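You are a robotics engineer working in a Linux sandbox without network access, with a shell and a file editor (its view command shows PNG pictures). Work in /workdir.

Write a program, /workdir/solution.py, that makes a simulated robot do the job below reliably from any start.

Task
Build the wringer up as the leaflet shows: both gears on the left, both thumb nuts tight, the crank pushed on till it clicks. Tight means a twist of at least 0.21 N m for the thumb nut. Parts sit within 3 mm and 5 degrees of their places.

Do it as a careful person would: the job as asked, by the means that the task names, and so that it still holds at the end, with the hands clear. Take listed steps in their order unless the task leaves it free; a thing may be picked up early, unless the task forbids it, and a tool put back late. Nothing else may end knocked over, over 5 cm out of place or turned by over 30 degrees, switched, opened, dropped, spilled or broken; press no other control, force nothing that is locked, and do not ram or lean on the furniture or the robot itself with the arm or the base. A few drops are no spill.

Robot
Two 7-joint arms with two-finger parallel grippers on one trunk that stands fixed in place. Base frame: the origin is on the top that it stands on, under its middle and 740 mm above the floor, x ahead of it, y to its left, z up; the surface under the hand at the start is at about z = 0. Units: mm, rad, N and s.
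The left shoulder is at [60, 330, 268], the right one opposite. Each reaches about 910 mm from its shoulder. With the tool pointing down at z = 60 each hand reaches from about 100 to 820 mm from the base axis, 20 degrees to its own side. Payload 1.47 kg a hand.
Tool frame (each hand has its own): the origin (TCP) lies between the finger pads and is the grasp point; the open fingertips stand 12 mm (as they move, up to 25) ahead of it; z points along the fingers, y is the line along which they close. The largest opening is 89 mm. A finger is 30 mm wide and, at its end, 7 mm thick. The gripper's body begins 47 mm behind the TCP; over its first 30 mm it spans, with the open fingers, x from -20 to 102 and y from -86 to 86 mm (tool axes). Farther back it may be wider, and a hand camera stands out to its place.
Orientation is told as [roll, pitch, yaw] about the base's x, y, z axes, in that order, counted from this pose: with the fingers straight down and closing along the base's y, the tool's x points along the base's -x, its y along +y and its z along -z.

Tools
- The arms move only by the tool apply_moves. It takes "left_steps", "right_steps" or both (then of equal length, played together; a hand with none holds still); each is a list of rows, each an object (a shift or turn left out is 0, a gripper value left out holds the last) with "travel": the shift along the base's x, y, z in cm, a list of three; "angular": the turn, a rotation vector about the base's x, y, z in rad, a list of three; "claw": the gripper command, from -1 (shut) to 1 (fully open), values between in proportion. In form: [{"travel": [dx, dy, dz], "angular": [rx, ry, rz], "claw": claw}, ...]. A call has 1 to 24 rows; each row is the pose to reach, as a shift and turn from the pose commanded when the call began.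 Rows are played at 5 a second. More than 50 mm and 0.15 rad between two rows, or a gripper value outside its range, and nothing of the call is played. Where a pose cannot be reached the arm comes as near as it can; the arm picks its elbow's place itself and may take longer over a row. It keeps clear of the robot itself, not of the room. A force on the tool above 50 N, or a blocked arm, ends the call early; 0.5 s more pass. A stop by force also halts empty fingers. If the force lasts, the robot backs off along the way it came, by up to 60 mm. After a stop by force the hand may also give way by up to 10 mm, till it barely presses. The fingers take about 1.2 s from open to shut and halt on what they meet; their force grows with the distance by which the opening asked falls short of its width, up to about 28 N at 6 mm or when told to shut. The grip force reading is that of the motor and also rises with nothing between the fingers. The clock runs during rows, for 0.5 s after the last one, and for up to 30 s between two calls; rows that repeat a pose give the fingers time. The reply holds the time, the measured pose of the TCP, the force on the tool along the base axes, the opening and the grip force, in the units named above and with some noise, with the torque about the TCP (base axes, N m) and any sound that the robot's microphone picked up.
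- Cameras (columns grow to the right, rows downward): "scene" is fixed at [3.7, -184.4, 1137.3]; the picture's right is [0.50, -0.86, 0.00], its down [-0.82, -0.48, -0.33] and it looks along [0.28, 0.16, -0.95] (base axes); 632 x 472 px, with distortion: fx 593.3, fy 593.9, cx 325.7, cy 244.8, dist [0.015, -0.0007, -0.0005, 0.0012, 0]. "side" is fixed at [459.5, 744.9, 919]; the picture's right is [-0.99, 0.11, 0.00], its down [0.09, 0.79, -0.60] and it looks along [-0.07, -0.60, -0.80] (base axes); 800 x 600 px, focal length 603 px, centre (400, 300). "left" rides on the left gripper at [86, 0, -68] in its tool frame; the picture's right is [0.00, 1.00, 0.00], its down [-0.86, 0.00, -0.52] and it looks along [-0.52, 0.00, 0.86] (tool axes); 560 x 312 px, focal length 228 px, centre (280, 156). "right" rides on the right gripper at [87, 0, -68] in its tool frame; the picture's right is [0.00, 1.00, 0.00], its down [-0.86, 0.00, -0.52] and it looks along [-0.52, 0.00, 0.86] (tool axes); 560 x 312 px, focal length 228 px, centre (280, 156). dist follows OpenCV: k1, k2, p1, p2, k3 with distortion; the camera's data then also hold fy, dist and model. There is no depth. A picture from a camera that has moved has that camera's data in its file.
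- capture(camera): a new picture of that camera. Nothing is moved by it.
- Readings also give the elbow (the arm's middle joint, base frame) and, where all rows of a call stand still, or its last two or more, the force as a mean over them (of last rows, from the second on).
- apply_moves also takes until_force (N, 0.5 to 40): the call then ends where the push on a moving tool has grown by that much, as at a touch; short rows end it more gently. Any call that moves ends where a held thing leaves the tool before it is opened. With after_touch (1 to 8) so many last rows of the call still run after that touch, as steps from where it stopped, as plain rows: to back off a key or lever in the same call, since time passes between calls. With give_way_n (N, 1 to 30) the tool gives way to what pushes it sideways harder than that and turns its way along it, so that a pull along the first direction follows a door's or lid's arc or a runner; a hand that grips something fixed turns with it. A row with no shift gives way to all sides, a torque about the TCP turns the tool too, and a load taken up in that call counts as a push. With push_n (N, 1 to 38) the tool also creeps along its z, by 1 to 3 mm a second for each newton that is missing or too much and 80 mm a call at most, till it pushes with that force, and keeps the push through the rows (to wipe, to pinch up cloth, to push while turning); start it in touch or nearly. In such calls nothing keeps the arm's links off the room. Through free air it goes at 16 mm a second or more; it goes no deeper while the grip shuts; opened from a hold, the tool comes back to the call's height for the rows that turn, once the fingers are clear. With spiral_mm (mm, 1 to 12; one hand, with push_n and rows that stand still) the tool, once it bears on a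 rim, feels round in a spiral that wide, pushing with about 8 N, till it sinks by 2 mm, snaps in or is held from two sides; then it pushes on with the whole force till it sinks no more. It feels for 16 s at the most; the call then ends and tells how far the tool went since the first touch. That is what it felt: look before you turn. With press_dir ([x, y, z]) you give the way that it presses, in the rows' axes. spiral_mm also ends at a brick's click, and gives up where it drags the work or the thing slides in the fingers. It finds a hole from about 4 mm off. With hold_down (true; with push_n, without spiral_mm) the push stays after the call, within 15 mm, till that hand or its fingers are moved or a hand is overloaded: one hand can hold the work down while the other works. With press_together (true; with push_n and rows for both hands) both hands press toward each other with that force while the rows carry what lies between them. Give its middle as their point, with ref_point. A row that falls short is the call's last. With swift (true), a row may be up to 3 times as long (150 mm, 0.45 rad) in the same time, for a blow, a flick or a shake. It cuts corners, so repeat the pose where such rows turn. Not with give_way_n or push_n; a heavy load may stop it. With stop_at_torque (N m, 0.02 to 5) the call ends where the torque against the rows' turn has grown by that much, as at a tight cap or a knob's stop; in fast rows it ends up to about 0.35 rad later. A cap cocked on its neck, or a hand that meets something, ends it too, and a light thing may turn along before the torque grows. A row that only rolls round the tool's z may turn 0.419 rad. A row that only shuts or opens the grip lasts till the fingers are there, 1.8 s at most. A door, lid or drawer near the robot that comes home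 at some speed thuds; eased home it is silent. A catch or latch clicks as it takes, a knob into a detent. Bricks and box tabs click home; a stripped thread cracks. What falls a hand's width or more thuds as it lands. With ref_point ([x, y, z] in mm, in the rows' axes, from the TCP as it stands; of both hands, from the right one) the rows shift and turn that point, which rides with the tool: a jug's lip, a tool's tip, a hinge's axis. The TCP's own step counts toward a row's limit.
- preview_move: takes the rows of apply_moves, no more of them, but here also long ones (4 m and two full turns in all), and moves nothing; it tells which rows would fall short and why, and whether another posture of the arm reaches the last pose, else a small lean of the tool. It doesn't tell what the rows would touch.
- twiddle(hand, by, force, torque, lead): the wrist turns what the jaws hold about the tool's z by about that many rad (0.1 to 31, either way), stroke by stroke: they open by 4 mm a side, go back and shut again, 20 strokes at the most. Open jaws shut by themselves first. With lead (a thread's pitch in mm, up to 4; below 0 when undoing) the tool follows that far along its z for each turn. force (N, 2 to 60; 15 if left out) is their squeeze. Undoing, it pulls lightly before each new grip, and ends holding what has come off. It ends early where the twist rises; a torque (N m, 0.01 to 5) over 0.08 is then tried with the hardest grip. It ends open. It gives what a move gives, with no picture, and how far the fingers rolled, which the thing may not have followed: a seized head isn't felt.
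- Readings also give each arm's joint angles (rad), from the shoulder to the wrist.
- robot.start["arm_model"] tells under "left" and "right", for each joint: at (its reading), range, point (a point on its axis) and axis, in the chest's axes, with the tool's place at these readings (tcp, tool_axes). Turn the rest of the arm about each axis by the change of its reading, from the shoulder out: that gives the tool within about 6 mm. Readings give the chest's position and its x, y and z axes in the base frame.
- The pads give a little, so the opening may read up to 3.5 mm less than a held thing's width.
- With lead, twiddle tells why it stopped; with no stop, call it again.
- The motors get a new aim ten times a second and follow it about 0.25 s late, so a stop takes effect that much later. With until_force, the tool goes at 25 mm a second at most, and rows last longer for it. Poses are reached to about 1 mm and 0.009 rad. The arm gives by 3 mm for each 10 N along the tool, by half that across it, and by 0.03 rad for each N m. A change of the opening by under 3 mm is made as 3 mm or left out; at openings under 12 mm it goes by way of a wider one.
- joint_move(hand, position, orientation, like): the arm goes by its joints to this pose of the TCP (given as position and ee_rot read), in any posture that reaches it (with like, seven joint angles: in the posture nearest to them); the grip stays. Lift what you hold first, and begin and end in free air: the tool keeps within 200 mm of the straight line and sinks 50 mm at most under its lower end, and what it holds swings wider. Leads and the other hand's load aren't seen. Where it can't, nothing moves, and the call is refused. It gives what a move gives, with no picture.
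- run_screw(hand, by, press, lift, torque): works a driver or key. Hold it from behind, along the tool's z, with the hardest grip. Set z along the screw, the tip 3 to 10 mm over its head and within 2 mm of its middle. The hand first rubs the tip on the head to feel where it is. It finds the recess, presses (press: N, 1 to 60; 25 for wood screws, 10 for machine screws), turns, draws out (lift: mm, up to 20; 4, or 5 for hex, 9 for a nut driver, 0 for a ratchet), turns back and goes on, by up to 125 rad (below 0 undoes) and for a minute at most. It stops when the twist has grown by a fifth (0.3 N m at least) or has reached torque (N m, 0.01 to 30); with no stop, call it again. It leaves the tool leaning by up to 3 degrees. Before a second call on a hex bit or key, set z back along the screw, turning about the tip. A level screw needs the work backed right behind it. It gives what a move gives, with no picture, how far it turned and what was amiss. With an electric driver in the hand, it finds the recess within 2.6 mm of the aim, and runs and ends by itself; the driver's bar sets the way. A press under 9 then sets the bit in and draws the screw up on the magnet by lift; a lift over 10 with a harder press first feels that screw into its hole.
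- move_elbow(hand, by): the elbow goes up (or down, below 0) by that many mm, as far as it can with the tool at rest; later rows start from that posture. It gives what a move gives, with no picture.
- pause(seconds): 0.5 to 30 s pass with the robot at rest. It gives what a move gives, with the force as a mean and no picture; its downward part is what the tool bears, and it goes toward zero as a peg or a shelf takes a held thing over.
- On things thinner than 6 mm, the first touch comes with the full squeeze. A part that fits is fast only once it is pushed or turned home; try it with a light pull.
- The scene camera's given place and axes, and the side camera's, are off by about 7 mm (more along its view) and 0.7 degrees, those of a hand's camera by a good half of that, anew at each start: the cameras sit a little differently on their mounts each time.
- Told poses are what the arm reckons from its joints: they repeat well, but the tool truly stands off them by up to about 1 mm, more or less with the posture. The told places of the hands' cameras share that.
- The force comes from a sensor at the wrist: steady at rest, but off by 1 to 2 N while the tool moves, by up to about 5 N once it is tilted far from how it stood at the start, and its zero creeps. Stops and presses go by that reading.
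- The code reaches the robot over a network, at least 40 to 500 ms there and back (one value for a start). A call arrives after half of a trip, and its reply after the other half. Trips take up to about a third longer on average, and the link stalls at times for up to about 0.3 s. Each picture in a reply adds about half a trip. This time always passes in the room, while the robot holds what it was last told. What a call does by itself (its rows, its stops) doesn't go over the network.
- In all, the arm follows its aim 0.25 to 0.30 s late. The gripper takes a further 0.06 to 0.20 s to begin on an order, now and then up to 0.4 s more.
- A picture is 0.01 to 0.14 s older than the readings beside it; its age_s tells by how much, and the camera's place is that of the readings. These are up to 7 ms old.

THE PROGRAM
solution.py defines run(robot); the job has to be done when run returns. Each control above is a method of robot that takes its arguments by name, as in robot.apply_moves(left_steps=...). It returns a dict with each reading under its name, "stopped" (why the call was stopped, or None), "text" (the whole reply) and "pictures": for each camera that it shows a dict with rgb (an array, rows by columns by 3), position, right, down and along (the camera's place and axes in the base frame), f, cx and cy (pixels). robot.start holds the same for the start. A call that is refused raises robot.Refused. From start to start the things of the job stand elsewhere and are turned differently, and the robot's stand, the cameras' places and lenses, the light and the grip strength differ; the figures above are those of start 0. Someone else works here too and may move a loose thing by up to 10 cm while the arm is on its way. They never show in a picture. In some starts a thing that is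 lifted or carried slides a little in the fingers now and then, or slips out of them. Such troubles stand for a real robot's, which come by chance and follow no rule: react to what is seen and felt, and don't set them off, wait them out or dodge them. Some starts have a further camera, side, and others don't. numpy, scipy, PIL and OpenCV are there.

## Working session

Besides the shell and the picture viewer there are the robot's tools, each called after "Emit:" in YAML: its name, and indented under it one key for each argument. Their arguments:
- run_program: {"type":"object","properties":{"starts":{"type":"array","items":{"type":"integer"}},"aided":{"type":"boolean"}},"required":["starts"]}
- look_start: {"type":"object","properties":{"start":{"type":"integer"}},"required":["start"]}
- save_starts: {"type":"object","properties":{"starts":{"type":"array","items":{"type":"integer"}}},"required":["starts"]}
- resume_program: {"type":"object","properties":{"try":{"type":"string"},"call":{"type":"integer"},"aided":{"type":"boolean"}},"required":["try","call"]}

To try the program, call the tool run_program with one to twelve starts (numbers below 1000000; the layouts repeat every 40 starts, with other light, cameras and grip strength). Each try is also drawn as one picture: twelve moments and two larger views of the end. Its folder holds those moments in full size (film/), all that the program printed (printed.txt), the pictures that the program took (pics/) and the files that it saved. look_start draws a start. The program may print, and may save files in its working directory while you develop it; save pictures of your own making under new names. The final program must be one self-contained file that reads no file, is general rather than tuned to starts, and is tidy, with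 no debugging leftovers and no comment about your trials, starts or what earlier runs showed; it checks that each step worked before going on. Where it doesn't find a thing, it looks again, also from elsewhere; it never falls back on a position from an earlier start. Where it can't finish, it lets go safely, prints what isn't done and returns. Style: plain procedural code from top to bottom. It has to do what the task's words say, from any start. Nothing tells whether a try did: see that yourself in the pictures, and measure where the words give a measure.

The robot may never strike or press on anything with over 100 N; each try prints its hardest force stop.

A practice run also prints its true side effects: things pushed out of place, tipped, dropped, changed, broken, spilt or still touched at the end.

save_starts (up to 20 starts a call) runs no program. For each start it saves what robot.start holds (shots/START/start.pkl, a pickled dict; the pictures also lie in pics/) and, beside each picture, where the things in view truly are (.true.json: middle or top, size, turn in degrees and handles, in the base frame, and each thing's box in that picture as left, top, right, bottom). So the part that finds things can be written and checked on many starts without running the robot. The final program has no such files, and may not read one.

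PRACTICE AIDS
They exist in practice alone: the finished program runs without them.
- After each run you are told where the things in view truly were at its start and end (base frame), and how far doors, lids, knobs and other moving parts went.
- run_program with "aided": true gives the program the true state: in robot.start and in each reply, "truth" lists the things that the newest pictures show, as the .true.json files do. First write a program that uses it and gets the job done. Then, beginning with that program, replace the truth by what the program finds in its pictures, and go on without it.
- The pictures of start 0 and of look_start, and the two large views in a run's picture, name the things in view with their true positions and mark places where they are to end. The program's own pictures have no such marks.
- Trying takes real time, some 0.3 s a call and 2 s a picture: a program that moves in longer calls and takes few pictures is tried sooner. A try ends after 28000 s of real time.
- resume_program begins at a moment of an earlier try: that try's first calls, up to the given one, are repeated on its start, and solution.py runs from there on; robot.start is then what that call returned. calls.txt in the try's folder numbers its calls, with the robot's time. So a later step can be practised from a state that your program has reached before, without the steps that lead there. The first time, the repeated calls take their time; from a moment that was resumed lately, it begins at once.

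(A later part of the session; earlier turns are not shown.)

```bash
cd /workdir && ls && wc -l src/*.py && cat src/00_head.py src/10_geom.py src/20_parts.py
```

```text
__pycache__
armfit.py
build.sh
c1.py
cal.pkl
carve.py
carve2.py
colstat.py
dev.py
drop.py
e.py
ed.py
exp.py
frameP.pkl
fv.py
grid.py
hist.py
kin0.py
leaf.py
lg.sh
lib.py
log.txt
maps.py
meas.py
mframe.py
mparts.py
o1.txt
o2.txt
pics
rp.py
runs
shots
show.py
solution.py
src
start0
stats.py
t_bound.py
t_cal.py
t_cal2.py
t_close.py
t_crop.py
t_det.py
t_drop.py
t_map.py
t_meas.py
t_ortho.py
t_plan.py
t_plan0.py
t_route.py
t_view.py
t_x.py
tri.py
v
vox.pkl
x1.py
x2.py
x3.py
x4.py
x5.py
x6.py
xlib.py
   40 src/00_head.py
  198 src/10_geom.py
  158 src/20_parts.py
  289 src/30_arm.py
  144 src/35_move.py
  320 src/40_see.py
  214 src/45_map.py
  234 src/50_hold.py
  255 src/60_fit.py
   51 src/70_run.py
 1903 total
"""Builds the bench wringer in the order of its leaflet.

The hand cameras find the frame and the parts and fit solid models to their edges. One hand carries
each part to just above its place, both cameras measure it there against the frame, and it goes in
under a force guard. Lengths are in mm, poses are 4 x 4 matrices in the base frame.
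"""
import contextlib
import functools
import itertools
from types import SimpleNamespace as Record

import cv2
import numpy as np
from scipy.ndimage import map_coordinates
from scipy.sparse.csgraph import shortest_path
from scipy.spatial.transform import Rotation

HANDS = ("left", "right")
OTHER = {"left": "right", "right": "left"}
X, Y, Z = np.eye(3)
FINGERS_DOWN = np.diag([-1.0, 1.0, -1.0])
WIDE_OPEN = 89.0
EDGE_STEP = 1.2
MAP_CELL = 2.5
WORK_SPAN = 570
BOTH = (1, -1)
PAIRS = list(itertools.product(BOTH, BOTH))
HOLE, STEEL, DARK, GREEN, BRASS, BLUE, RED, ORANGE, TAN, CREAM, WHITE = range(11)

world = Record()


class Setback(Exception):
    """A move or a step did not work out."""


class Refusal(Setback):
    """The robot declined a call, and nothing moved."""


# ---------------------------------------------------------------- poses and solids

def pose(position=(0, 0, 0), rotation=np.eye(3)):
    matrix = np.eye(4)
    matrix[:3, :3], matrix[:3, 3] = rotation, position
    return matrix


def shift(x=0, y=0, z=0):
    return pose((x, y, z))


def turn(axis, degrees):
    return pose(rotation=Rotation.from_rotvec(np.radians(degrees) * np.asarray(axis, float)).as_matrix())


def unit(vectors):
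    vectors = np.asarray(vectors, float)
    return vectors / np.maximum(np.linalg.norm(vectors, axis=-1, keepdims=True), 1e-9)


def invert(matrix):
    return pose(-matrix[:3, 3] @ matrix[:3, :3], matrix[:3, :3].T)


def carry(matrix, points):
    return points @ matrix[:3, :3].T + matrix[:3, 3]


def nudge(matrix, change):
    """The pose after a shift and a turn in its own axes."""
    return matrix @ pose(change[:3], Rotation.from_rotvec(change[3:]).as_matrix())


def difference(start, end):
    """The shift and the rotation vector, in base axes, from one pose to another."""
    return end[:3, 3] - start[:3, 3], Rotation.from_matrix(end[:3, :3] @ start[:3, :3].T).as_rotvec()


def apart(first, second):
    return float(np.linalg.norm(first[:3, 3] - second[:3, 3]))


def blend(start, end, share):
    travel, spin = difference(start, end)
    return pose(start[:3, 3] + share * travel, Rotation.from_rotvec(share * spin).as_matrix() @ start[:3, :3])


def squared_up(columns):
    left, _, right = np.linalg.svd(np.column_stack(columns))
    return left @ right


def box(x0, x1, y0, y1, z0, z1, tint):
    low, high = np.array([x0, y0, z0], float), np.array([x1, y1, z1], float)
    return [*(low + high) / 2, *np.abs(high - low) / 2, -1, tint]


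def rod(axis, a, b, radius, start, end, tint):
    """A cylinder along axis 0, 1 or 2; a and b are its other two coordinates."""
    return [*np.insert([float(a), b], axis, (start + end) / 2),
            *np.insert([float(radius), radius], axis, abs(end - start) / 2), axis, tint]


def solid(pieces):
    rows = np.array(pieces, float)
    centre, half, axis = rows[:, :3], rows[:, 3:6], rows[:, 6].astype(int)
    return Record(centre=centre, half=half, axis=axis, tint=rows[:, 7].astype(int),
                  round=(axis[:, None] >= 0) & (axis[:, None] != np.arange(3)),
                  low=(centre - half).min(0), high=(centre + half).max(0), balls=None, creases=None, hulls=None)


def distance(shape, points):
    """Signed distance of points from a solid, in the solid's own axes."""
    offset = np.abs(points[:, None] - shape.centre)
    radial = np.sqrt((offset ** 2 * shape.round).sum(2, keepdims=True))
    over = np.where(shape.round, radial, offset) - shape.half
    outside = (np.maximum(over, 0) ** 2 * np.where(shape.round, 0.5, 1)).sum(2)
    return (np.sqrt(outside) + np.minimum(over.max(2), 0)).min(1)


def crossing(start, ray):
    """Where rays enter and leave the cube of half side one."""
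    near, far = (-1 - start) / ray, (1 - start) / ray
    return np.maximum(np.minimum(near, far).max(-1), 0), np.minimum(np.maximum(near, far).min(-1), 1)


def blocked(shape, eye, points, grow=-0.2):
    """Which points the solid hides from the eye."""
    ray, size = eye - points + 1e-9, (shape.high - shape.low) / 2 + grow
    hit = np.less(*crossing((points - (shape.high + shape.low) / 2) / size, ray / size))
    half = np.maximum(shape.half + grow, 0.01)
    start, ray = (points[hit, None] - shape.centre) / half, ray[hit, None] / half
    enter, leave = crossing(start, ray)
    a, b = (ray * ray * shape.round).sum(2) + 1e-12, (ray * start * shape.round).sum(2)
    gap = b * b - a * ((start * start * shape.round).sum(2) - 1)
    root = np.sqrt(np.maximum(gap, 0))
    hit[hit] = ((gap > 0) & (np.maximum(enter, (-b - root) / a) < np.minimum(leave, (-b + root) / a))).any(1)
    return hit


def balls(shape):
    """Rows of x, y, z and radius that fill a solid."""
    if shape.balls is None:
        rows = []
        for centre, half, curved, tint in zip(shape.centre, shape.half, shape.round, shape.tint):
            radius = half.min()
            if tint != HOLE:
                counts = np.ceil(2 * (half - radius) / max(1.4 * radius, 7)).astype(int) + 1
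                grid = np.array(list(itertools.product(
                    *(np.linspace(radius - h, h - radius, n) for h, n in zip(half, counts)))))
                reach = np.linalg.norm(grid * curved, axis=1, keepdims=True)
                grid = np.where(curved, grid * np.minimum(1, (half - radius) / np.maximum(reach, 1e-6)), grid)
                rows += [[*(centre + point), radius] for point in grid]
        shape.balls = np.array(rows)
    return shape.balls


def coarse(rows, cell=28):
    """Fewer and larger balls that enclose these."""
    cells = np.unique(np.round(rows[:, :3] / cell), axis=0, return_inverse=True)[1].ravel()
    merged = []
    for group in (rows[cells == index] for index in range(cells.max() + 1)):
        centre = np.average(group[:, :3], 0, group[:, 3] ** 3)
        merged.append([*centre, (np.linalg.norm(group[:, :3] - centre, axis=1) + group[:, 3]).max()])
    return np.array(merged)


def hulls(shape):
    """For each piece, 24 points that span it."""
    if shape.hulls is None:
        ring = np.radians(np.arange(24) // 2 * 30)
        drum = np.column_stack([np.tile(BOTH, 12), np.cos(ring), np.sin(ring)])
        cube = np.array(list(itertools.product(BOTH, repeat=3)) * 3)
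        shape.hulls = np.array([centre + half * (cube if axis < 0 else np.roll(drum, axis, 1))
                                for centre, half, axis in zip(shape.centre, shape.half, shape.axis)])
    return shape.hulls


def spaced(half):
    count = max(int(2 * half / EDGE_STEP), 1)
    return ((np.arange(count) + 0.5) / count * 2 - 1)[:, None] * half


def edge_rows(points, along, outward, tint):
    return np.column_stack([points, *np.broadcast_arrays(along, outward, points)[:2], np.full(len(points), tint)])


def creases(shape):
    """Rows of point, direction, outward direction and tint along the solid's sharp edges."""
    if shape.creases is None:
        rows = []
        for centre, half, axis, tint in zip(shape.centre, shape.half, shape.axis, shape.tint):
            lines = []
            for index in range(3):
                along, first, second = np.roll(np.eye(3), -index, 0)
                if axis < 0:
                    lines += [(centre + spaced(half[index]) * along + (a * first + b * second) * half,
                               along, a * first, b * second) for a, b in PAIRS]
                elif axis == index:
                    angles = spaced(np.pi * (half @ first)) / (half @ first)
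                    radial = np.cos(angles) * first + np.sin(angles) * second
                    lines += [(centre + (radial + end * along) * half, np.cross(along, radial), radial, end * along)
                              for end in BOTH]
            for points, along, first, second in lines:
                sharp = sum(distance(shape, points + 0.08 * (a * first + b * second)) < 0 for a, b in PAIRS) == 1
                outward, shade = (-first, shape.tint[0]) if tint == HOLE else (unit(first + second), tint)
                rows.append(edge_rows(points, along, outward, shade)[sharp])
        shape.creases = np.vstack(rows)
    return shape.creases


def limbs(shape, eye):
    """The same rows along the lines where round pieces turn away from the eye."""
    rows = [np.zeros((0, 10))]
    for centre, half, axis, tint in zip(shape.centre, shape.half, shape.axis, shape.tint):
        along, first, second = np.roll(np.eye(3), -axis, 0)
        a, b = (eye - centre) @ first, (eye - centre) @ second
        if axis >= 0 and tint != HOLE and np.hypot(a, b) > 1.05 * (half @ first):
            for angle in np.arctan2(b, a) + np.array(BOTH) * np.arccos((half @ first) / np.hypot(a, b)):
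                radial = np.cos(angle) * first + np.sin(angle) * second
                rows.append(edge_rows(centre + spaced(half[axis]) * along + radial * half, along, radial, tint))
    return np.vstack(rows)


def corners(shape):
    return np.array(list(itertools.product(*zip(shape.low, shape.high))))


def farthest(shape, first, second):
    """How far a solid's corners move at the most from one pose to another."""
    return np.linalg.norm(carry(first - second, corners(shape)), axis=1).max()


def middle(thing):
    return carry(thing.pose, (thing.shape.low + thing.shape.high) / 2)


# ---------------------------------------------------------------- the things of the job

HALF_TURNS = [turn(Z, 0), turn(Z, 180)]
ROLLS = [turn(Y, angle) for angle in (0, 12, -12, 22, -22)]
ALL_TURNS = [turn(Z, angle) for angle in range(0, 360, 30)]


def fingertip(width):
    """How far the fingertips stand ahead of the TCP at this opening."""
    return np.sqrt(55 ** 2 - (width / 2 - 9) ** 2) - 30


@functools.cache
def gripper(width, camera=True):
    tip, pad = fingertip(width), width / 2
    swing = np.arcsin((pad - 9) / 55) + 0.42
    pieces = []
    for side in BOTH:
        root, joint = np.array([pad + 11, tip - 45]), np.array([pad + 26, tip - 61])
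        knuckle = np.array([35 + 51 * np.sin(swing), -91 + 51 * np.cos(swing)])
        pieces += [box(-15.5, 15.5, side * pad, side * (pad + 7.5), tip - 39, tip, DARK),
                   box(-8.5, 8.5, side * (pad + 4), side * (pad + 13.5), tip - 45, tip - 10, DARK),
                   rod(0, side * root[0], root[1], 6.5, -13, 13, DARK)]
        pieces += [rod(0, side * y, z, 8, -8, 8, DARK)
                   for y, z in ((root + joint) / 2, joint, (joint + knuckle) / 2, knuckle)]
    pieces += [box(-21, 21, -52, 52, -59, -47, WHITE), box(-27, 27, -54, 54, -107, -53, WHITE),
               box(-38, 38, -50, 50, -165, -89, WHITE), box(-62, -32, -20, 20, -125, -83, DARK)]
    if camera:
        pieces += [box(72, 108, -16, 16, -100, -63, DARK), box(36, 80, -10, 10, -132, -95, DARK)]
    return solid(pieces)


def grasp(tips, closing, approach, width):
    """A way to hold a part: the tool's pose in the part's axes, with the fingertips' middle at tips."""
    closing, approach = unit(closing), unit(approach)
    axes = np.column_stack([np.cross(closing, approach), closing, approach])
    return Record(pose=pose(np.asarray(tips) - approach * fingertip(width), axes), width=width)


def from_above(height, width, raised):
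    """Grasps across y with the fingertips at a height: upright, and leaning with the tips raised by so much."""
    return [grasp((0, 0, height + raised * abs(side)), Y, 0.36 * side * X - Z, width) for side in (0, *BOTH)]


def along_y(x, z, width, *offsets):
    """Pinches across x, in the middle of a long part and so far to either side of it."""
    return [((x, y, z), X, width) for y in (0, *offsets, *(-offset for offset in offsets))]


def channel(height):
    """The four flanges by which a fork or a block rides on the posts."""
    return [box(a * 11, a * 18, b * 8, b * 11.5, 0, height, BRASS) for a, b in PAIRS]


def roller(tint, shaft_end):
    return [rod(1, 0, 0, 18, -95, 95, tint), rod(1, 0, 0, 6, -shaft_end, 125, STEEL),
            rod(1, 0, 0, 18.5, 124, 134, STEEL)]


def kind(name, tint, pieces, grasps=(), count=1, rests=(), twins=HALF_TURNS[:1], turns=360, rack=0,
         pinches=(), ready=-Z):
    """A kind of thing, in the axes that it has in the wringer.

    grasps are those that can fit it; rests are the directions that can point down when it lies,
    from the usual one on, and ready is the one that it is fitted from; twins are the turns that leave it as it is; turns is
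    the range in degrees over which it looks different; rack is the height of its rack; pinches are
    the middle, the direction and the width of each pair of faces that the pads can hold.
    """
    return Record(name=name, tint=tint, shape=solid(pieces), grasps=list(grasps), count=count,
                  rests=[unit(down) for down in rests or [-Z]], twins=twins, turns=turns, rack=rack,
                  pinches=list(pinches), ready=ready)


FRAME = kind("frame", GREEN, [box(-62, 62, -126, 126, 0, 10, GREEN)] + [
    piece for s in BOTH for piece in (
        box(-27, 27, s * 103, s * 117, 9, 76, GREEN), box(-25, 25, s * 91.5, s * 95.5, 9, 15, GREEN),
        box(s * 43.5, s * 47.5, -60, 60, 9, 15, GREEN), rod(2, 20, s * 110, 4, 159, 182, STEEL),
        rod(2, -20, s * 110, 4, 159, 173, STEEL))] + [
    piece for a, s in PAIRS for piece in (
        box(a * 13, a * 27, s * 103, s * 117, 75, 160, GREEN), box(a * 26, a * 76, s * 103, s * 117, 74, 88, GREEN),
        rod(2, a * 58, s * 110, 3, 87, 100, STEEL))])
LEAFLET = kind("leaflet", WHITE, [box(0, 3, -210, 210, 0, 299, WHITE)], rests=[(0.47, 0, -0.883)])
LEAFLET_STAND = solid([box(z * 0.53 - 5, 195, -212, 212, z, z + 27, WHITE) for z in range(0, 265, 27)])
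CRADLE = solid([box(-27, 27, s * 52, s * 68, -30, 0, DARK) for s in BOTH] + [box(-37, 37, -70, 70, -30, -25, DARK)])
RACK = solid([box(-36, 36, s * 58, s * 76, -12, -0.5, DARK) for s in BOTH] + [box(-36, 36, -70, 70, -12, -8, DARK)])

PAN = kind("drip pan", WHITE,
           [box(-41, 41, -89, 89, 0, 2.5, WHITE)] + [box(s * 39, s * 42, -90, 90, 0, 20, WHITE) for s in BOTH]
           + [box(-42, 42, s * 87, s * 90, 0, 20, WHITE) for s in BOTH],
           [grasp((40.5, -12 * s, 7.5), s * X, -Z, 3) for s in BOTH], twins=HALF_TURNS, turns=180,
           pinches=[pinch for s in BOTH for pinch in (*along_y(s * 40.5, 13, 3, 55), ((0, s * 88.5, 13), Y, 3))])
FORK = kind("bearing fork", BRASS,
            [box(-12, 12, -11.5, 11.5, 0, 6, BRASS)] + [box(s * 7, s * 12, -11.5, 11.5, 0, 50, BRASS) for s in BOTH]
            + channel(50), from_above(39.5, 23, 1), count=2, rests=[-Z, X, Y, Z], twins=HALF_TURNS,
            turns=180, pinches=[((0, 0, 25), Y, 23), ((0, 0, 25), X, 36)])
ROLLER_GRASPS = [grasp((0, -10 * s, -8), s * X, -Z, 36) for s in BOTH]
DRIVEN = kind("driven roller", ORANGE, roller(ORANGE, 143), ROLLER_GRASPS, twins=ROLLS, rack=12,
              pinches=along_y(0, 0, 36, 55))
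TOP = kind("top roller", CREAM, roller(CREAM, 126), ROLLER_GRASPS, twins=ROLLS, rack=12,
           pinches=along_y(0, 0, 36, 55))
BLOCK = kind("pressure block", BRASS,
             [box(-12, 12, -11.5, 11.5, 0, 12, BRASS), rod(2, 0, 0, 4, 11, 22, STEEL)] + channel(12),
             from_above(6, 23, 1.5), count=2, rests=[-Z, X, Y, (0, 4, 3), (5, 0, 7)], twins=HALF_TURNS, turns=180,
             pinches=[((0, 0, 7), Y, 23), ((0, 0, 7), X, 36)])
SPRING = kind("pressure spring", BLUE, [rod(2, 0, 0, 7.9, 1.8, 16.2, BLUE), rod(2, 0, 0, 6.2, 0, 18, BLUE)],
              from_above(10.5, 16.5, 0), count=2, rests=[-Z, X], twins=ALL_TURNS, turns=0,
              pinches=[((0, 0, 9), Y, 16.5), ((0, 0, 9), Z, 18)])
BAR = kind("top bar", RED,
           [box(-28, 28, -122, 122, 0, 10, RED)] + [rod(2, a * 20, s * 110, 5, -0.12, 10.12, HOLE) for a, s in PAIRS],
           [grasp((0, 0, 0), s * X, -Z, 56) for s in BOTH], turns=180, rack=12,
           pinches=along_y(0, 5, 56, 50, 95))
NUT = kind("thumb nut", BRASS, [rod(2, 0, 0, 13.7, 0, 13, BRASS), rod(2, 0, 0, 4, -0.12, 13.12, HOLE)],
           [grasp((0, 0, 3), Y, -Z, 27)], count=2, rests=[-Z, X], twins=ALL_TURNS, turns=0,
           pinches=[((0, 0, 6.5), Y, 27), ((0, 0, 6.5), Z, 13)])
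BOARD = kind("feed board", TAN,
             [box(-21, 21, -122, 122, 0, 8, TAN)] + [rod(2, 0, s * 110, 4, -0.12, 8.12, HOLE) for s in BOTH],
             [grasp((0, y, 2 - y / 30), s * X, -y / 150 * Y - Z, 42) for s in BOTH for y in (0, 30)],
             count=2, rests=[-Z, (1, 0, -1.8), (-1, 0, -1.8)], turns=180, rack=12, pinches=along_y(0, 4, 42, 50, 100))
CRANK = kind("crank", RED,
             [rod(1, 0, 0, 12, -21, 0, RED), rod(1, 0, 0, 10.3, -23, -20, STEEL),
              box(-6.4, 6.4, -18.8, -5.8, -70, 0, RED),
              rod(1, 0, -70, 10, -19.5, -2, RED), rod(1, 0, -70, 8.6, -32, -19, DARK),
              rod(1, 0, -70, 9.9, -45, -31, DARK), rod(1, 0, -70, 11, -66, -44, DARK),
              rod(1, 0, -70, 7.5, -70, -65, DARK)],
             [grasp((0, -1 - 15.5 * np.sin(lean) - 3, -4 * np.sin(lean)), X, (0, np.cos(lean), -np.sin(lean)), 24)
              for lean in (0.2, 0.35, 0.5)],
             rests=[X, -X, Y], ready=Y, pinches=[((0, -55, -70), Z, 23), ((0, -11, 0), X, 24)])
FAMILIES = [BOARD], [BAR], [DRIVEN], [TOP], [PAN], [CRANK], [FORK, BLOCK, NUT], [SPRING]
KINDS = sum(FAMILIES, [])


def step(name, kind, seat, clear, entry, way=Z, release=None, push=10, aside=0):
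    """A step of the leaflet, in the frame's axes.

    The part is let go at release, which is its seat unless told. It comes there along the way, first
    stopping so many mm off to be clear of the frame, and again just before its entry. Where it could
    settle to either side, it is moved aside along x before it is let go.
    """
    return Record(name=name, kind=kind, seat=seat, release=seat if release is None else release, way=way,
                  stops=(clear, (clear + entry) / 2, entry, entry / 2, 0), push=push, aside=aside)


SIDES = (("left", 110), ("right", -110))
BOARD_LEAN = 24.5
STEPS = [
    step("drip pan", PAN, shift(0, 0, 10), 205, 12),
    *(step(f"{side} bearing fork", FORK, shift(0, y, 76), 135, 90) for side, y in SIDES),
    step("driven roller", DRIVEN, shift(0, 0, 88), 135, 52, aside=-0.7),
    step("top roller", TOP, shift(0, 0, 124), 100, 16, aside=1.2),
    *(step(f"{side} pressure block", BLOCK, shift(0, y, 130), 73, 28, release=shift(0, y, 138), push=0, aside=-2)
      for side, y in SIDES),
    *(step(f"{side} spring", SPRING, shift(-1, y, 142), 70, 22, push=4) for side, y in SIDES),
    step("top bar", BAR, shift(0, 0, 160), 52, 28),
    *(step(f"{side} thumb nut", NUT, shift(20, y, 170), 32, 6, release=shift(20, y, 182), push=5) for side, y in SIDES),
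    *(step(f"{side} feed board", BOARD, shift(s * 58, 0, 88), 65, 10, turn(Y, s * BOARD_LEAN)[:3, 2],
           shift(s * 58, 0, 100) @ turn(Y, s * BOARD_LEAN) @ shift(z=-3), 0)
      for side, s in (("near", -1), ("far", 1))),
    step("crank", CRANK, shift(0, -126.5, 88), 60, 16, -Y, shift(0, -134, 88))]
```

```bash
cd /workdir && cat src/30_arm.py src/35_move.py
```

```text
# ---------------------------------------------------------------- the arms and the room that they need

# Link, place from the shoulder with all joints at zero, and radius; the left arm is the mirror image.
ARM_BALLS = np.array([
    (0, 0, 0, -290, 68), (0, 0, 0, -230, 47), (0, 0, 0, -190, 47), (0, 0, 0, -150, 47), (1, 0, 0, -100, 47),
    (1, 0, 5, -50, 51), (1, 0, 10, 0, 56), (2, 0, 68, 0, 57), (2, 0, 66, 55, 56), (2, 0, 55, 110, 55),
    (2, 0, 15, 155, 50), (2, 0, 0, 190, 48), (3, 5, 0, 225, 48), (3, 45, 10, 280, 55), (4, 52, -50, 293, 48),
    (4, 35, -52, 345, 46), (4, 0, -45, 395, 45), (4, -25, -5, 430, 47), (4, -25, 0, 465, 43),
    (5, -25, -20, 510, 32), (5, -25, -48, 550, 27), (5, -25, -48, 590, 28), (5, -25, -35, 635, 42),
    (6, -25, 20, 635, 45), (6, -65, 0, 632, 43), (6, -101, 0, 635, 45), (6, -101, 0, 675, 43),
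    (6, -101, 0, 710, 41)])
ARM_LINKS = ARM_BALLS[:, 0]
MAST = solid([rod(2, 0, 0, 60, 0, 160, DARK), box(-90, 35, -45, 45, 150, 260, DARK)]
             + [rod(2, -25 - 0.25 * (z - 204), 0, 35, z - 40, z + 40, DARK) for z in range(280, 720, 80)]
             + [box(-250, 120, -260, 260, 760, 1200, DARK)])
CLUTTER = Record(shape=solid([box(-200, 1200, -1500, 1500, -50, 45, DARK)]), pose=np.eye(4))
# Balls on a gripper, in tool axes, that the robot keeps off the axes of its bases and of its mast.
GUARDS = np.array([(0, 20, -5, 101), (0, -20, -5, 101), (0, 64, -87, 80), (0, -64, -87, 80), (94, 0, -80, 84),
                   (-28, 0, -86, 99)])
PARKED = np.array([1.3, -0.15, -1.9, 1.5, 0, 1.9, 0.7])
TRANSIT_GAP = 20
ARM_GAP = 25
WRIST_ROLL = 2.3


def model_arm(start, hand):
    model, chest = start["arm_model"][hand], np.array(start["chest position"])
    axes, points = unit(model["axis"]), np.array(model["point"]) + chest
    twists = np.zeros((7, 4, 4))
    twists[:, :3, :3] = [np.cross(np.eye(3), axis) for axis in axes]
    twists[:, :3, 3] = np.cross(points, axes)
    arm = Record(axes=axes, points=points, twists=twists, at=np.array(model["at"]), shoulder=points[1],
                 limits=np.array(model["range"]).T, tool=pose(model["tcp"] + chest, squared_up(model["tool_axes"])))
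    arm.limits[:, 4] = -WRIST_ROLL, WRIST_ROLL
    places = ARM_BALLS[:, 1:4] * [1, -np.sign(arm.shoulder[1]), 1] + arm.shoulder
    upright = link_poses(arm, np.zeros((1, 7)))[0]
    arm.balls = np.array([[*carry(invert(upright[link]), place), 1] for link, place in zip(ARM_LINKS, places)])
    return arm


def link_poses(arm, joints):
    angles = (joints - arm.at)[:, :, None, None]
    steps = np.eye(4) + np.sin(angles) * arm.twists + (1 - np.cos(angles)) * (arm.twists @ arm.twists)
    links = np.tile(np.eye(4), (len(joints), 8, 1, 1))
    for index in range(7):
        links[:, index + 1] = links[:, index] @ steps[:, index]
    return links


def tool_poses(arm, joints):
    return link_poses(arm, joints)[:, 7] @ arm.tool


def jacobians(arm, joints):
    links = link_poses(arm, joints)
    tools = links[:, 7] @ arm.tool
    axes = (links[:, :7, :3, :3] @ arm.axes[:, :, None])[..., 0]
    points = (links[:, :7, :3, :3] @ arm.points[:, :, None])[..., 0] + links[:, :7, :3, 3]
    return tools, np.concatenate([np.cross(axes, tools[:, None, :3, 3] - points) / 300, axes], 2)


def solve(arm, target, joints, rounds, wrap=False):
    """Moves each row of joints the shortest way to the tool pose; also tells which got there in good shape."""
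    for _ in range(rounds):
        tools, columns = jacobians(arm, joints)
        error = np.hstack([(target[:3, 3] - tools[:, :3, 3]) / 300,
                           Rotation.from_matrix(target[:3, :3] @ tools[:, :3, :3].transpose(0, 2, 1)).as_rotvec()])
        square = columns.transpose(0, 2, 1) @ columns
        there = np.abs(error).max(1) < 1e-3
        if there.all():
            break
        step = (columns @ np.linalg.solve(square + 1e-3 * np.eye(6), error[..., None]))[..., 0]
        joints = joints + step * np.minimum(1, 0.5 / np.maximum(np.abs(step).max(1, keepdims=True), 1e-9))
        if wrap:
            joints[:, ::2] = (joints[:, ::2] + np.pi) % (2 * np.pi) - np.pi
            joints[:, 1::2] = np.clip(joints[:, 1::2], *arm.limits[:, 1::2])
    inside = ((joints > arm.limits[0] + 0.07) & (joints < arm.limits[1] - 0.07)).all(1)
    return joints, there & inside & (np.linalg.eigvalsh(square)[:, 0] > 0.1 ** 2)


def joints_of(hand):
    return np.array(world.reading[hand + "_joint angles"])


def tool_of(hand):
    angles = Rotation.from_euler("xyz", world.reading[hand + "_ee_rot"])
    return pose(world.reading[hand + "_position"], angles.as_matrix() @ FINGERS_DOWN)


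def opening_of(hand):
    return float(np.clip(world.reading[hand + "_gripper_width"], 0, WIDE_OPEN))


def hand_balls(width, load=None):
    """The balls of a gripper and of the part in it, in tool axes."""
    rows = balls(gripper(round(width)))
    if load is None:
        return rows
    held = balls(load.shape)
    return np.vstack([rows, np.column_stack([carry(load.grip, held[:, :3]), held[:, 3]])])


def placed_balls(hand, joints, rows):
    """The centres of an arm's balls, followed by those of its hand, for each row of joints; and their radii."""
    arm = world.arms[hand]
    links = link_poses(arm, joints)
    tools = links[:, 7] @ arm.tool
    own = (links[:, ARM_LINKS] @ arm.balls[:, :, None])[..., :3, 0]
    carried = rows[:, :3] @ tools[:, :3, :3].transpose(0, 2, 1) + tools[:, None, :3, 3]
    return np.concatenate([own, carried], 1), np.concatenate([ARM_BALLS[:, 4], rows[:, 3]])


def obstacles(without=None):
    loose = [part for part in world.parts if part is not without and part.sure and part.hand is None]
    return world.fixtures + loose


def room(points, radii, things, gap=0.0):
    """How far each ball stays from the table and, beyond the gap, from the things."""
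    flat, size = points.reshape(-1, 3), np.broadcast_to(radii, points.shape[:-1]).reshape(-1)
    free, size = flat[:, 2] - size, size + gap
    for thing in things:
        local = carry(invert(thing.pose), flat)
        near = np.maximum(thing.shape.low - local, local - thing.shape.high).max(1) - size < 20
        if near.any():
            free[near] = np.minimum(free[near], distance(thing.shape, local[near]) - size[near])
    return free.reshape(points.shape[:-1])


def between(points, radii, others, other_radii):
    """The least gap between two sets of balls, for each row."""
    square = ((points ** 2).sum(-1)[..., None] + (others ** 2).sum(-1)[..., None, :]
              - 2 * points @ others.swapaxes(-1, -2))
    return (np.sqrt(np.maximum(square, 0)) - radii[:, None] - other_radii).min((-1, -2))


def hand_margins(rows):
    """The fingers may come very near to things; the rest of the hand keeps a little more."""
    return np.where((rows[:, 2] > -55) & (rows[:, 3] < 10), 0.4, 3.5)


def hand_fits(tools, rows, things, gap):
    points = np.array([carry(tool, rows[:, :3]) for tool in tools])
    return room(points, rows[:, 3] + hand_margins(rows), things, gap).min() >= 0


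def claimed(hand, joints, rows):
    """The balls that the other arm has to stay out of; it may come nearest to the fixed base."""
    rows = coarse(rows)
    points, radii = placed_balls(hand, joints, rows)
    gaps = np.concatenate([np.minimum(4 + 10 * ARM_LINKS, ARM_GAP), np.full(len(rows), ARM_GAP - 6)])
    return points.reshape(-1, 3), np.tile(radii + gaps, len(joints))


def other_arm(hand):
    other = OTHER[hand]
    return claimed(other, joints_of(other)[None], hand_balls(opening_of(other), world.load[other]))


def own_gap(points, radii):
    """How far the links of an arm stay from each other, for each row of placed balls."""
    links = np.pad(ARM_LINKS, (0, len(radii) - len(ARM_LINKS)), constant_values=7)
    pairs = (links >= 5, links <= 2), (links == 4, links <= 1), (links == 7, (links == 3) | (links == 4))
    return np.min([between(points[:, far], radii[far], points[:, near], radii[near]) for far, near in pairs], 0)


def from_columns(points):
    """The level distance of points from the nearest of the arms' bases and the mast."""
    axes = [(0, 0)] + [arm.shoulder[:2] for arm in world.arms.values()]
    return np.linalg.norm(points[..., None, :2] - axes, axis=-1).min(-1)


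def column_gap(tools):
    points = GUARDS[:, :3] @ tools[:, :3, :3].transpose(0, 2, 1) + tools[:, None, :3, 3]
    beyond = points[..., 2] - np.clip(points[..., 2], 71, 277)
    return (np.hypot(from_columns(points), beyond) - GUARDS[:, 3]).min(1)


def slack(hand, joints, rows, things, gap, company=None):
    """How much room is left beyond what is needed, for each row of joints."""
    points, radii = placed_balls(hand, joints, rows)
    margins = np.concatenate([np.full(len(ARM_LINKS), 14), hand_margins(rows)])
    moving = slice(np.count_nonzero(ARM_LINKS < 2), None)
    return np.min([room(points[:, moving], (radii + margins)[moving], things, gap).min(1),
                   own_gap(points, radii) - 6 - gap / 2,
                   column_gap(tool_poses(world.arms[hand], joints)) + 10 - gap,
                   between(points, radii, *(company or world.parking[OTHER[hand]].balls)) - gap / 4], 0)


def posture(hand, path, rows, things, gap, company=None, spare=0.0):
    """The most comfortable joints that take the tool along the poses of path, or None.

    spare is the turn in rad that the last joint has to have left to either side.
    """
    arm = world.arms[hand]
    wrist = path[-1][:3, 3] - 247 * path[-1][:3, 2] - arm.shoulder
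    off_columns = column_gap(np.array(path)).min()
    if np.linalg.norm(wrist) > 725 or off_columns < -10 or not hand_fits(path, rows, things, gap):
        return None
    heading = np.arctan2(wrist[1], wrist[0]) * arm.axes[0, 2]
    seeds = np.array([(heading - 0.5 * swivel, -0.2, swivel, 1.9, roll, bend, spin)
                      for swivel in (0, 0.5, -0.5, 1.3, -1.3) for spin in (-2.1, 0, 2.1)
                      for roll, bend in ((0, 1.5), (1.6, 1.2), (-1.6, 1.2), (0, -0.8))])
    joints, good = solve(arm, path[-1], seeds, 25, wrap=True)
    track = [joints[good & (np.abs(joints[:, 6]) < arm.limits[1, 6] - spare)]]
    for target in path[-2::-1]:
        if len(track[0]):
            joints, good = solve(arm, target, track[0], 8)
            good &= np.abs(joints - track[0]).max(1) < 0.9
            track = [step[good] for step in [joints] + track]
    track = np.stack(track, 1)
    cost = 0.5 * max(14 - off_columns, 0)
    for miss in world.misses:
        if miss.hand == hand and (np.abs(miss.path[-1] - path[-1]) < [0.2, 0.2, 0.2, 12]).all():
            track, cost = track[np.abs(track[:, 0] - miss.track[0]).max(1) > 0.25], cost + 4
    cost += (np.abs(track[:, -1]) @ [0.1, 0, 0.6, 0, 0.4, 0, 0.1]
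             + 3 * np.maximum(0.35 - np.minimum(track - arm.limits[0], arm.limits[1] - track).min(1), 0).sum(1))
    cost += 0.15 * np.maximum(25 - own_gap(*placed_balls(hand, track[:, -1], rows)), 0) + 2 * (track[:, -1, 3] > 2.75)
    for index in np.argsort(cost)[:20]:
        if slack(hand, track[index], rows, things, gap, company).min() >= 0:
            return Record(hand=hand, path=path, track=track[index], cost=cost[index], rows=rows)
    return None


def stride(changes):
    return np.linalg.norm(changes * [1, 1, 1, 1, 0.7, 0.7, 0.4], axis=-1)


def steady(tools, leash):
    """Which poses keep a load about upright and within a leash of the way between the first two."""
    places, tilts = tools[:, :3, 3], np.arccos(np.clip(-tools[:, 2, 2], -1, 1))
    offsets = (places - places[0])[:, :2]
    along = np.clip(offsets @ offsets[1] / (offsets[1] @ offsets[1] + 1), 0, 1)
    astray = np.maximum(np.linalg.norm(offsets - along[:, None] * offsets[1], axis=1), places[:, 2] - places[:2, 2].max())
    return (tilts < tilts[:2].max() + 0.4) & (astray < leash)


def route(hand, goal, longest, leash):
    """Postures from here to the goal with clear, straight joint moves between them, or None.

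    longest limits the stride of the first move.
    """
    arm, start = world.arms[hand], joints_of(hand)
    rows, company = hand_balls(opening_of(hand), world.load[hand]), other_arm(hand)
    things = obstacles() + world.unknown + [CLUTTER]
    nodes = [start, goal]
    for end, height in itertools.product((start, goal), (70, 180, 300)):
        nodes.append(solve(arm, shift(z=height) @ tool_poses(arm, end[None])[0], end[None], 10)[0][0])
    shares = world.dice.uniform(-0.1, 1.1, (300, 7))
    scatter = world.dice.normal(size=(300, 7)) * np.linspace(0.1, 0.9, 300)[:, None]
    nodes = np.clip(np.vstack([nodes, start + shares * (goal - start) + scatter]),
                    arm.limits[0] + 0.03, arm.limits[1] - 0.03)
    if world.load[hand]:
        nodes = nodes[steady(tool_poses(arm, nodes), leash)]
    free = np.concatenate([slack(hand, nodes[first:first + 30], rows, things, TRANSIT_GAP, company)
                           for first in range(0, len(nodes), 30)])
    keep = np.flatnonzero((free >= 0) | (np.arange(len(nodes)) < 2))[:70]
    nodes, free = nodes[keep], np.minimum(free[keep], 0)
    lengths = stride(nodes[:, None] - nodes) + 0.5
    lengths[0, stride(nodes - start) > longest] = np.inf

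    @functools.cache
    def clear(first, second):
        sweep = np.abs(nodes[second] - nodes[first]) @ [600, 600, 500, 500, 300, 300, 130]
        share = np.linspace(0, 1, int(sweep / 25) + 3)
        joints = nodes[first] + share[:, None] * (nodes[second] - nodes[first])
        places = tool_poses(arm, joints)[:, :3, 3]
        if (np.linalg.norm(places - places[0] - share[:, None] * (places[-1] - places[0]), axis=1).max() > 170
                or places[:, 2].min() < min(places[0, 2], places[-1, 2]) - 35):
            return False
        covered = np.linalg.norm(places[:, None] - places[[0, -1]], axis=2)
        allowed = np.minimum((free[[first, second]] - 2 + 0.15 * covered).min(1), 0)
        return all((slack(hand, joints[part::4], rows, things, TRANSIT_GAP, company) >= allowed[part::4]).all()
                   for part in range(min(4, len(joints))))

    for _ in range(500):
        before = shortest_path(lengths, indices=0, return_predecessors=True)[1]
        if before[1] < 0:
            return None
        chain = [1]
        while chain[0]:
            chain.insert(0, before[chain[0]])
        closed = next((leg for leg in itertools.pairwise(chain) if not clear(*sorted(leg))), None)
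        if closed is None:
            return nodes[chain[1:]]
        lengths[closed] = lengths[closed[::-1]] = np.inf
    return None


# ---------------------------------------------------------------- moving

def act(control, **arguments):
    """Calls a control of the robot, and notices when a carried part is gone."""
    try:
        world.reading = getattr(world.robot, control)(**arguments)
    except world.robot.Refused as reason:
        raise Refusal(str(reason)) from reason
    world.sounds += "".join(line for line in world.reading["text"].split("\n") if line.startswith("heard"))
    if control in ("joint_move", "twiddle") or world.reading["stopped"]:
        world.commanded = {hand: tool_of(hand) for hand in HANDS}
    for hand, part in world.load.items():
        gone = "left the tool" in (world.reading["stopped"] or "") and opening_of(hand) < 2
        if part is not None and (gone or opening_of(hand) < part.width - 6):
            let_go(part, sure=False)
            raise Setback(f"the {part.kind.name} left the {hand} hand")
    return world.reading


def let_go(part, sure):
    """Enters in the map that a part is no longer held."""
    world.load[part.hand] = None
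    part.pose, part.hand, part.sure = tool_of(part.hand) @ part.grip, None, sure


def glide(hand, target, step=25.0, guard=None, **options):
    """Moves the tool in a straight line; tells whether it arrived without a stop."""
    if guard:
        options["until_force"] = guard
    while True:
        start = world.commanded[hand]
        travel, spin = difference(start, target)
        count = int(max(np.linalg.norm(travel) / step, np.linalg.norm(spin) / 0.08)) + 1
        shares = np.arange(1, min(count, 24) + 1) / count
        rows = [{"travel": (travel * share / 10).tolist(), "angular": (spin * share).tolist()} for share in shares]
        expected = blend(start, target, shares[-1])
        stopped = act("apply_moves", **{hand + "_steps": rows}, **options)["stopped"]
        arrived = not stopped and apart(tool_of(hand), expected) < 6
        world.commanded[hand] = blend(expected, tool_of(hand), 0.3 if arrived else 1)
        if not arrived or count <= 24:
            return arrived


def set_opening(hand, width):
    claw = float(np.clip(2 * width / WIDE_OPEN - 1, -1, 1))
    act("apply_moves", **{hand + "_steps": [{"claw": claw}] * 2})


def go(plan):
    """Brings a hand by its joints to the start of a planned track, with the other arm out of the way."""
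    hand, longest, refusals = plan.hand, np.inf, 0
    if between(*placed_balls(hand, plan.track, plan.rows), *other_arm(hand)).min() < 0:
        park(OTHER[hand])
    for attempt in range(9):
        if np.abs(joints_of(hand) - plan.track[0]).max() < 0.02:
            return
        if refusals > 1 and plan is not world.parking[hand]:
            break
        stops = route(hand, plan.track[0], longest, 110 + 40 * attempt)
        if stops is None:
            if attempt == 1 and plan is not world.parking[hand] and not world.way_out[OTHER[hand]]:
                park(OTHER[hand])
            continue
        for joints, tool in zip(stops, tool_poses(world.arms[hand], stops)):
            angles = Rotation.from_matrix(tool[:3, :3] @ FINGERS_DOWN).as_euler("xyz")
            try:
                reply = act("joint_move", hand=hand, position=tool[:3, 3].tolist(), orientation=angles.tolist(),
                            like=joints.tolist())
            except Refusal:
                longest = max(0.6 * stride(joints - joints_of(hand)), 0.45)
                refusals += np.allclose(joints, plan.track[0])
                break
            longest = np.inf
            if reply["stopped"]:
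                raise Setback(f"the {hand} arm was stopped on its way: {reply['stopped']}")
        else:
            return
    world.misses.append(plan)
    raise Setback(f"no clear way for the {hand} arm")


def park(hand):
    go(world.parking[hand])


def plan_parking(hand):
    track, rows = PARKED[None], hand_balls(WIDE_OPEN)
    return Record(hand=hand, path=tool_poses(world.arms[hand], track), track=track, rows=rows,
                  balls=claimed(hand, track, rows))


def camera_pose(target, reach, heading, dip, roll=0):
    """A camera that looks at the target from a distance, along a heading and so many degrees downward."""
    level = pose(rotation=np.column_stack([-Y, -Z, X]))
    return pose(target) @ turn(Z, heading) @ turn(Y, dip) @ level @ turn(Z, roll) @ shift(z=-reach)


def aim(hand, camera, company=None):
    """A plan that puts a hand's camera at this pose, or None."""
    tool = camera @ invert(world.lenses[hand] @ world.mounts[hand])
    return posture(hand, [tool], hand_balls(WIDE_OPEN), obstacles() + world.unknown + [CLUTTER], TRANSIT_GAP, company)


def aims(hand, target, stances, company=None):
    """The plans that look at a target from all round, for pairs of distance and dip."""
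    cameras = [camera_pose(target, reach, heading, dip, roll)
               for (reach, dip), heading, roll in itertools.product(stances, range(0, 360, 45), (0, 180))]
    return list(filter(None, (aim(hand, camera, company) for camera in cameras)))


def effort(plan):
    return plan.cost + 0.15 * np.abs(plan.track[0] - joints_of(plan.hand)).max()


def go_to_any(plans):
    """Opens the hand at the first of these plans that can be reached; gives that hand in a list, or none."""
    for plan in plans[:4]:
        with contextlib.suppress(Setback):
            go(plan)
            if opening_of(plan.hand) < WIDE_OPEN - 4:
                set_opening(plan.hand, WIDE_OPEN)
            return [plan.hand]
    return []


def view_from(plans):
    return snap(*go_to_any(plans))


def wake_up(robot):
    start = robot.start
    world.robot, world.reading, world.dice = robot, start, np.random.default_rng(0)
    world.arms = {hand: model_arm(start, hand) for hand in HANDS}
    world.mounts, world.load = {hand: np.eye(4) for hand in HANDS}, dict.fromkeys(HANDS)
    world.lenses = {hand: invert(tool_of(hand)) @ told_camera(start["pictures"][hand]) for hand in HANDS}
    world.optics = {hand: {"focal": picture["f"], "centre": np.array([picture["cx"], picture["cy"]]) - 0.5,
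                           "size": np.array(picture["rgb"].shape[1::-1])}
                    for hand, picture in start["pictures"].items()}
    world.parts, world.racks, world.unknown, world.fixtures = [], [], [], [Record(shape=MAST, pose=np.eye(4))]
    world.way_out, world.misses, world.sounds = dict.fromkeys(HANDS), [], ""
    world.commanded = {hand: tool_of(hand) for hand in HANDS}
    world.parking = {hand: plan_parking(hand) for hand in HANDS}
```

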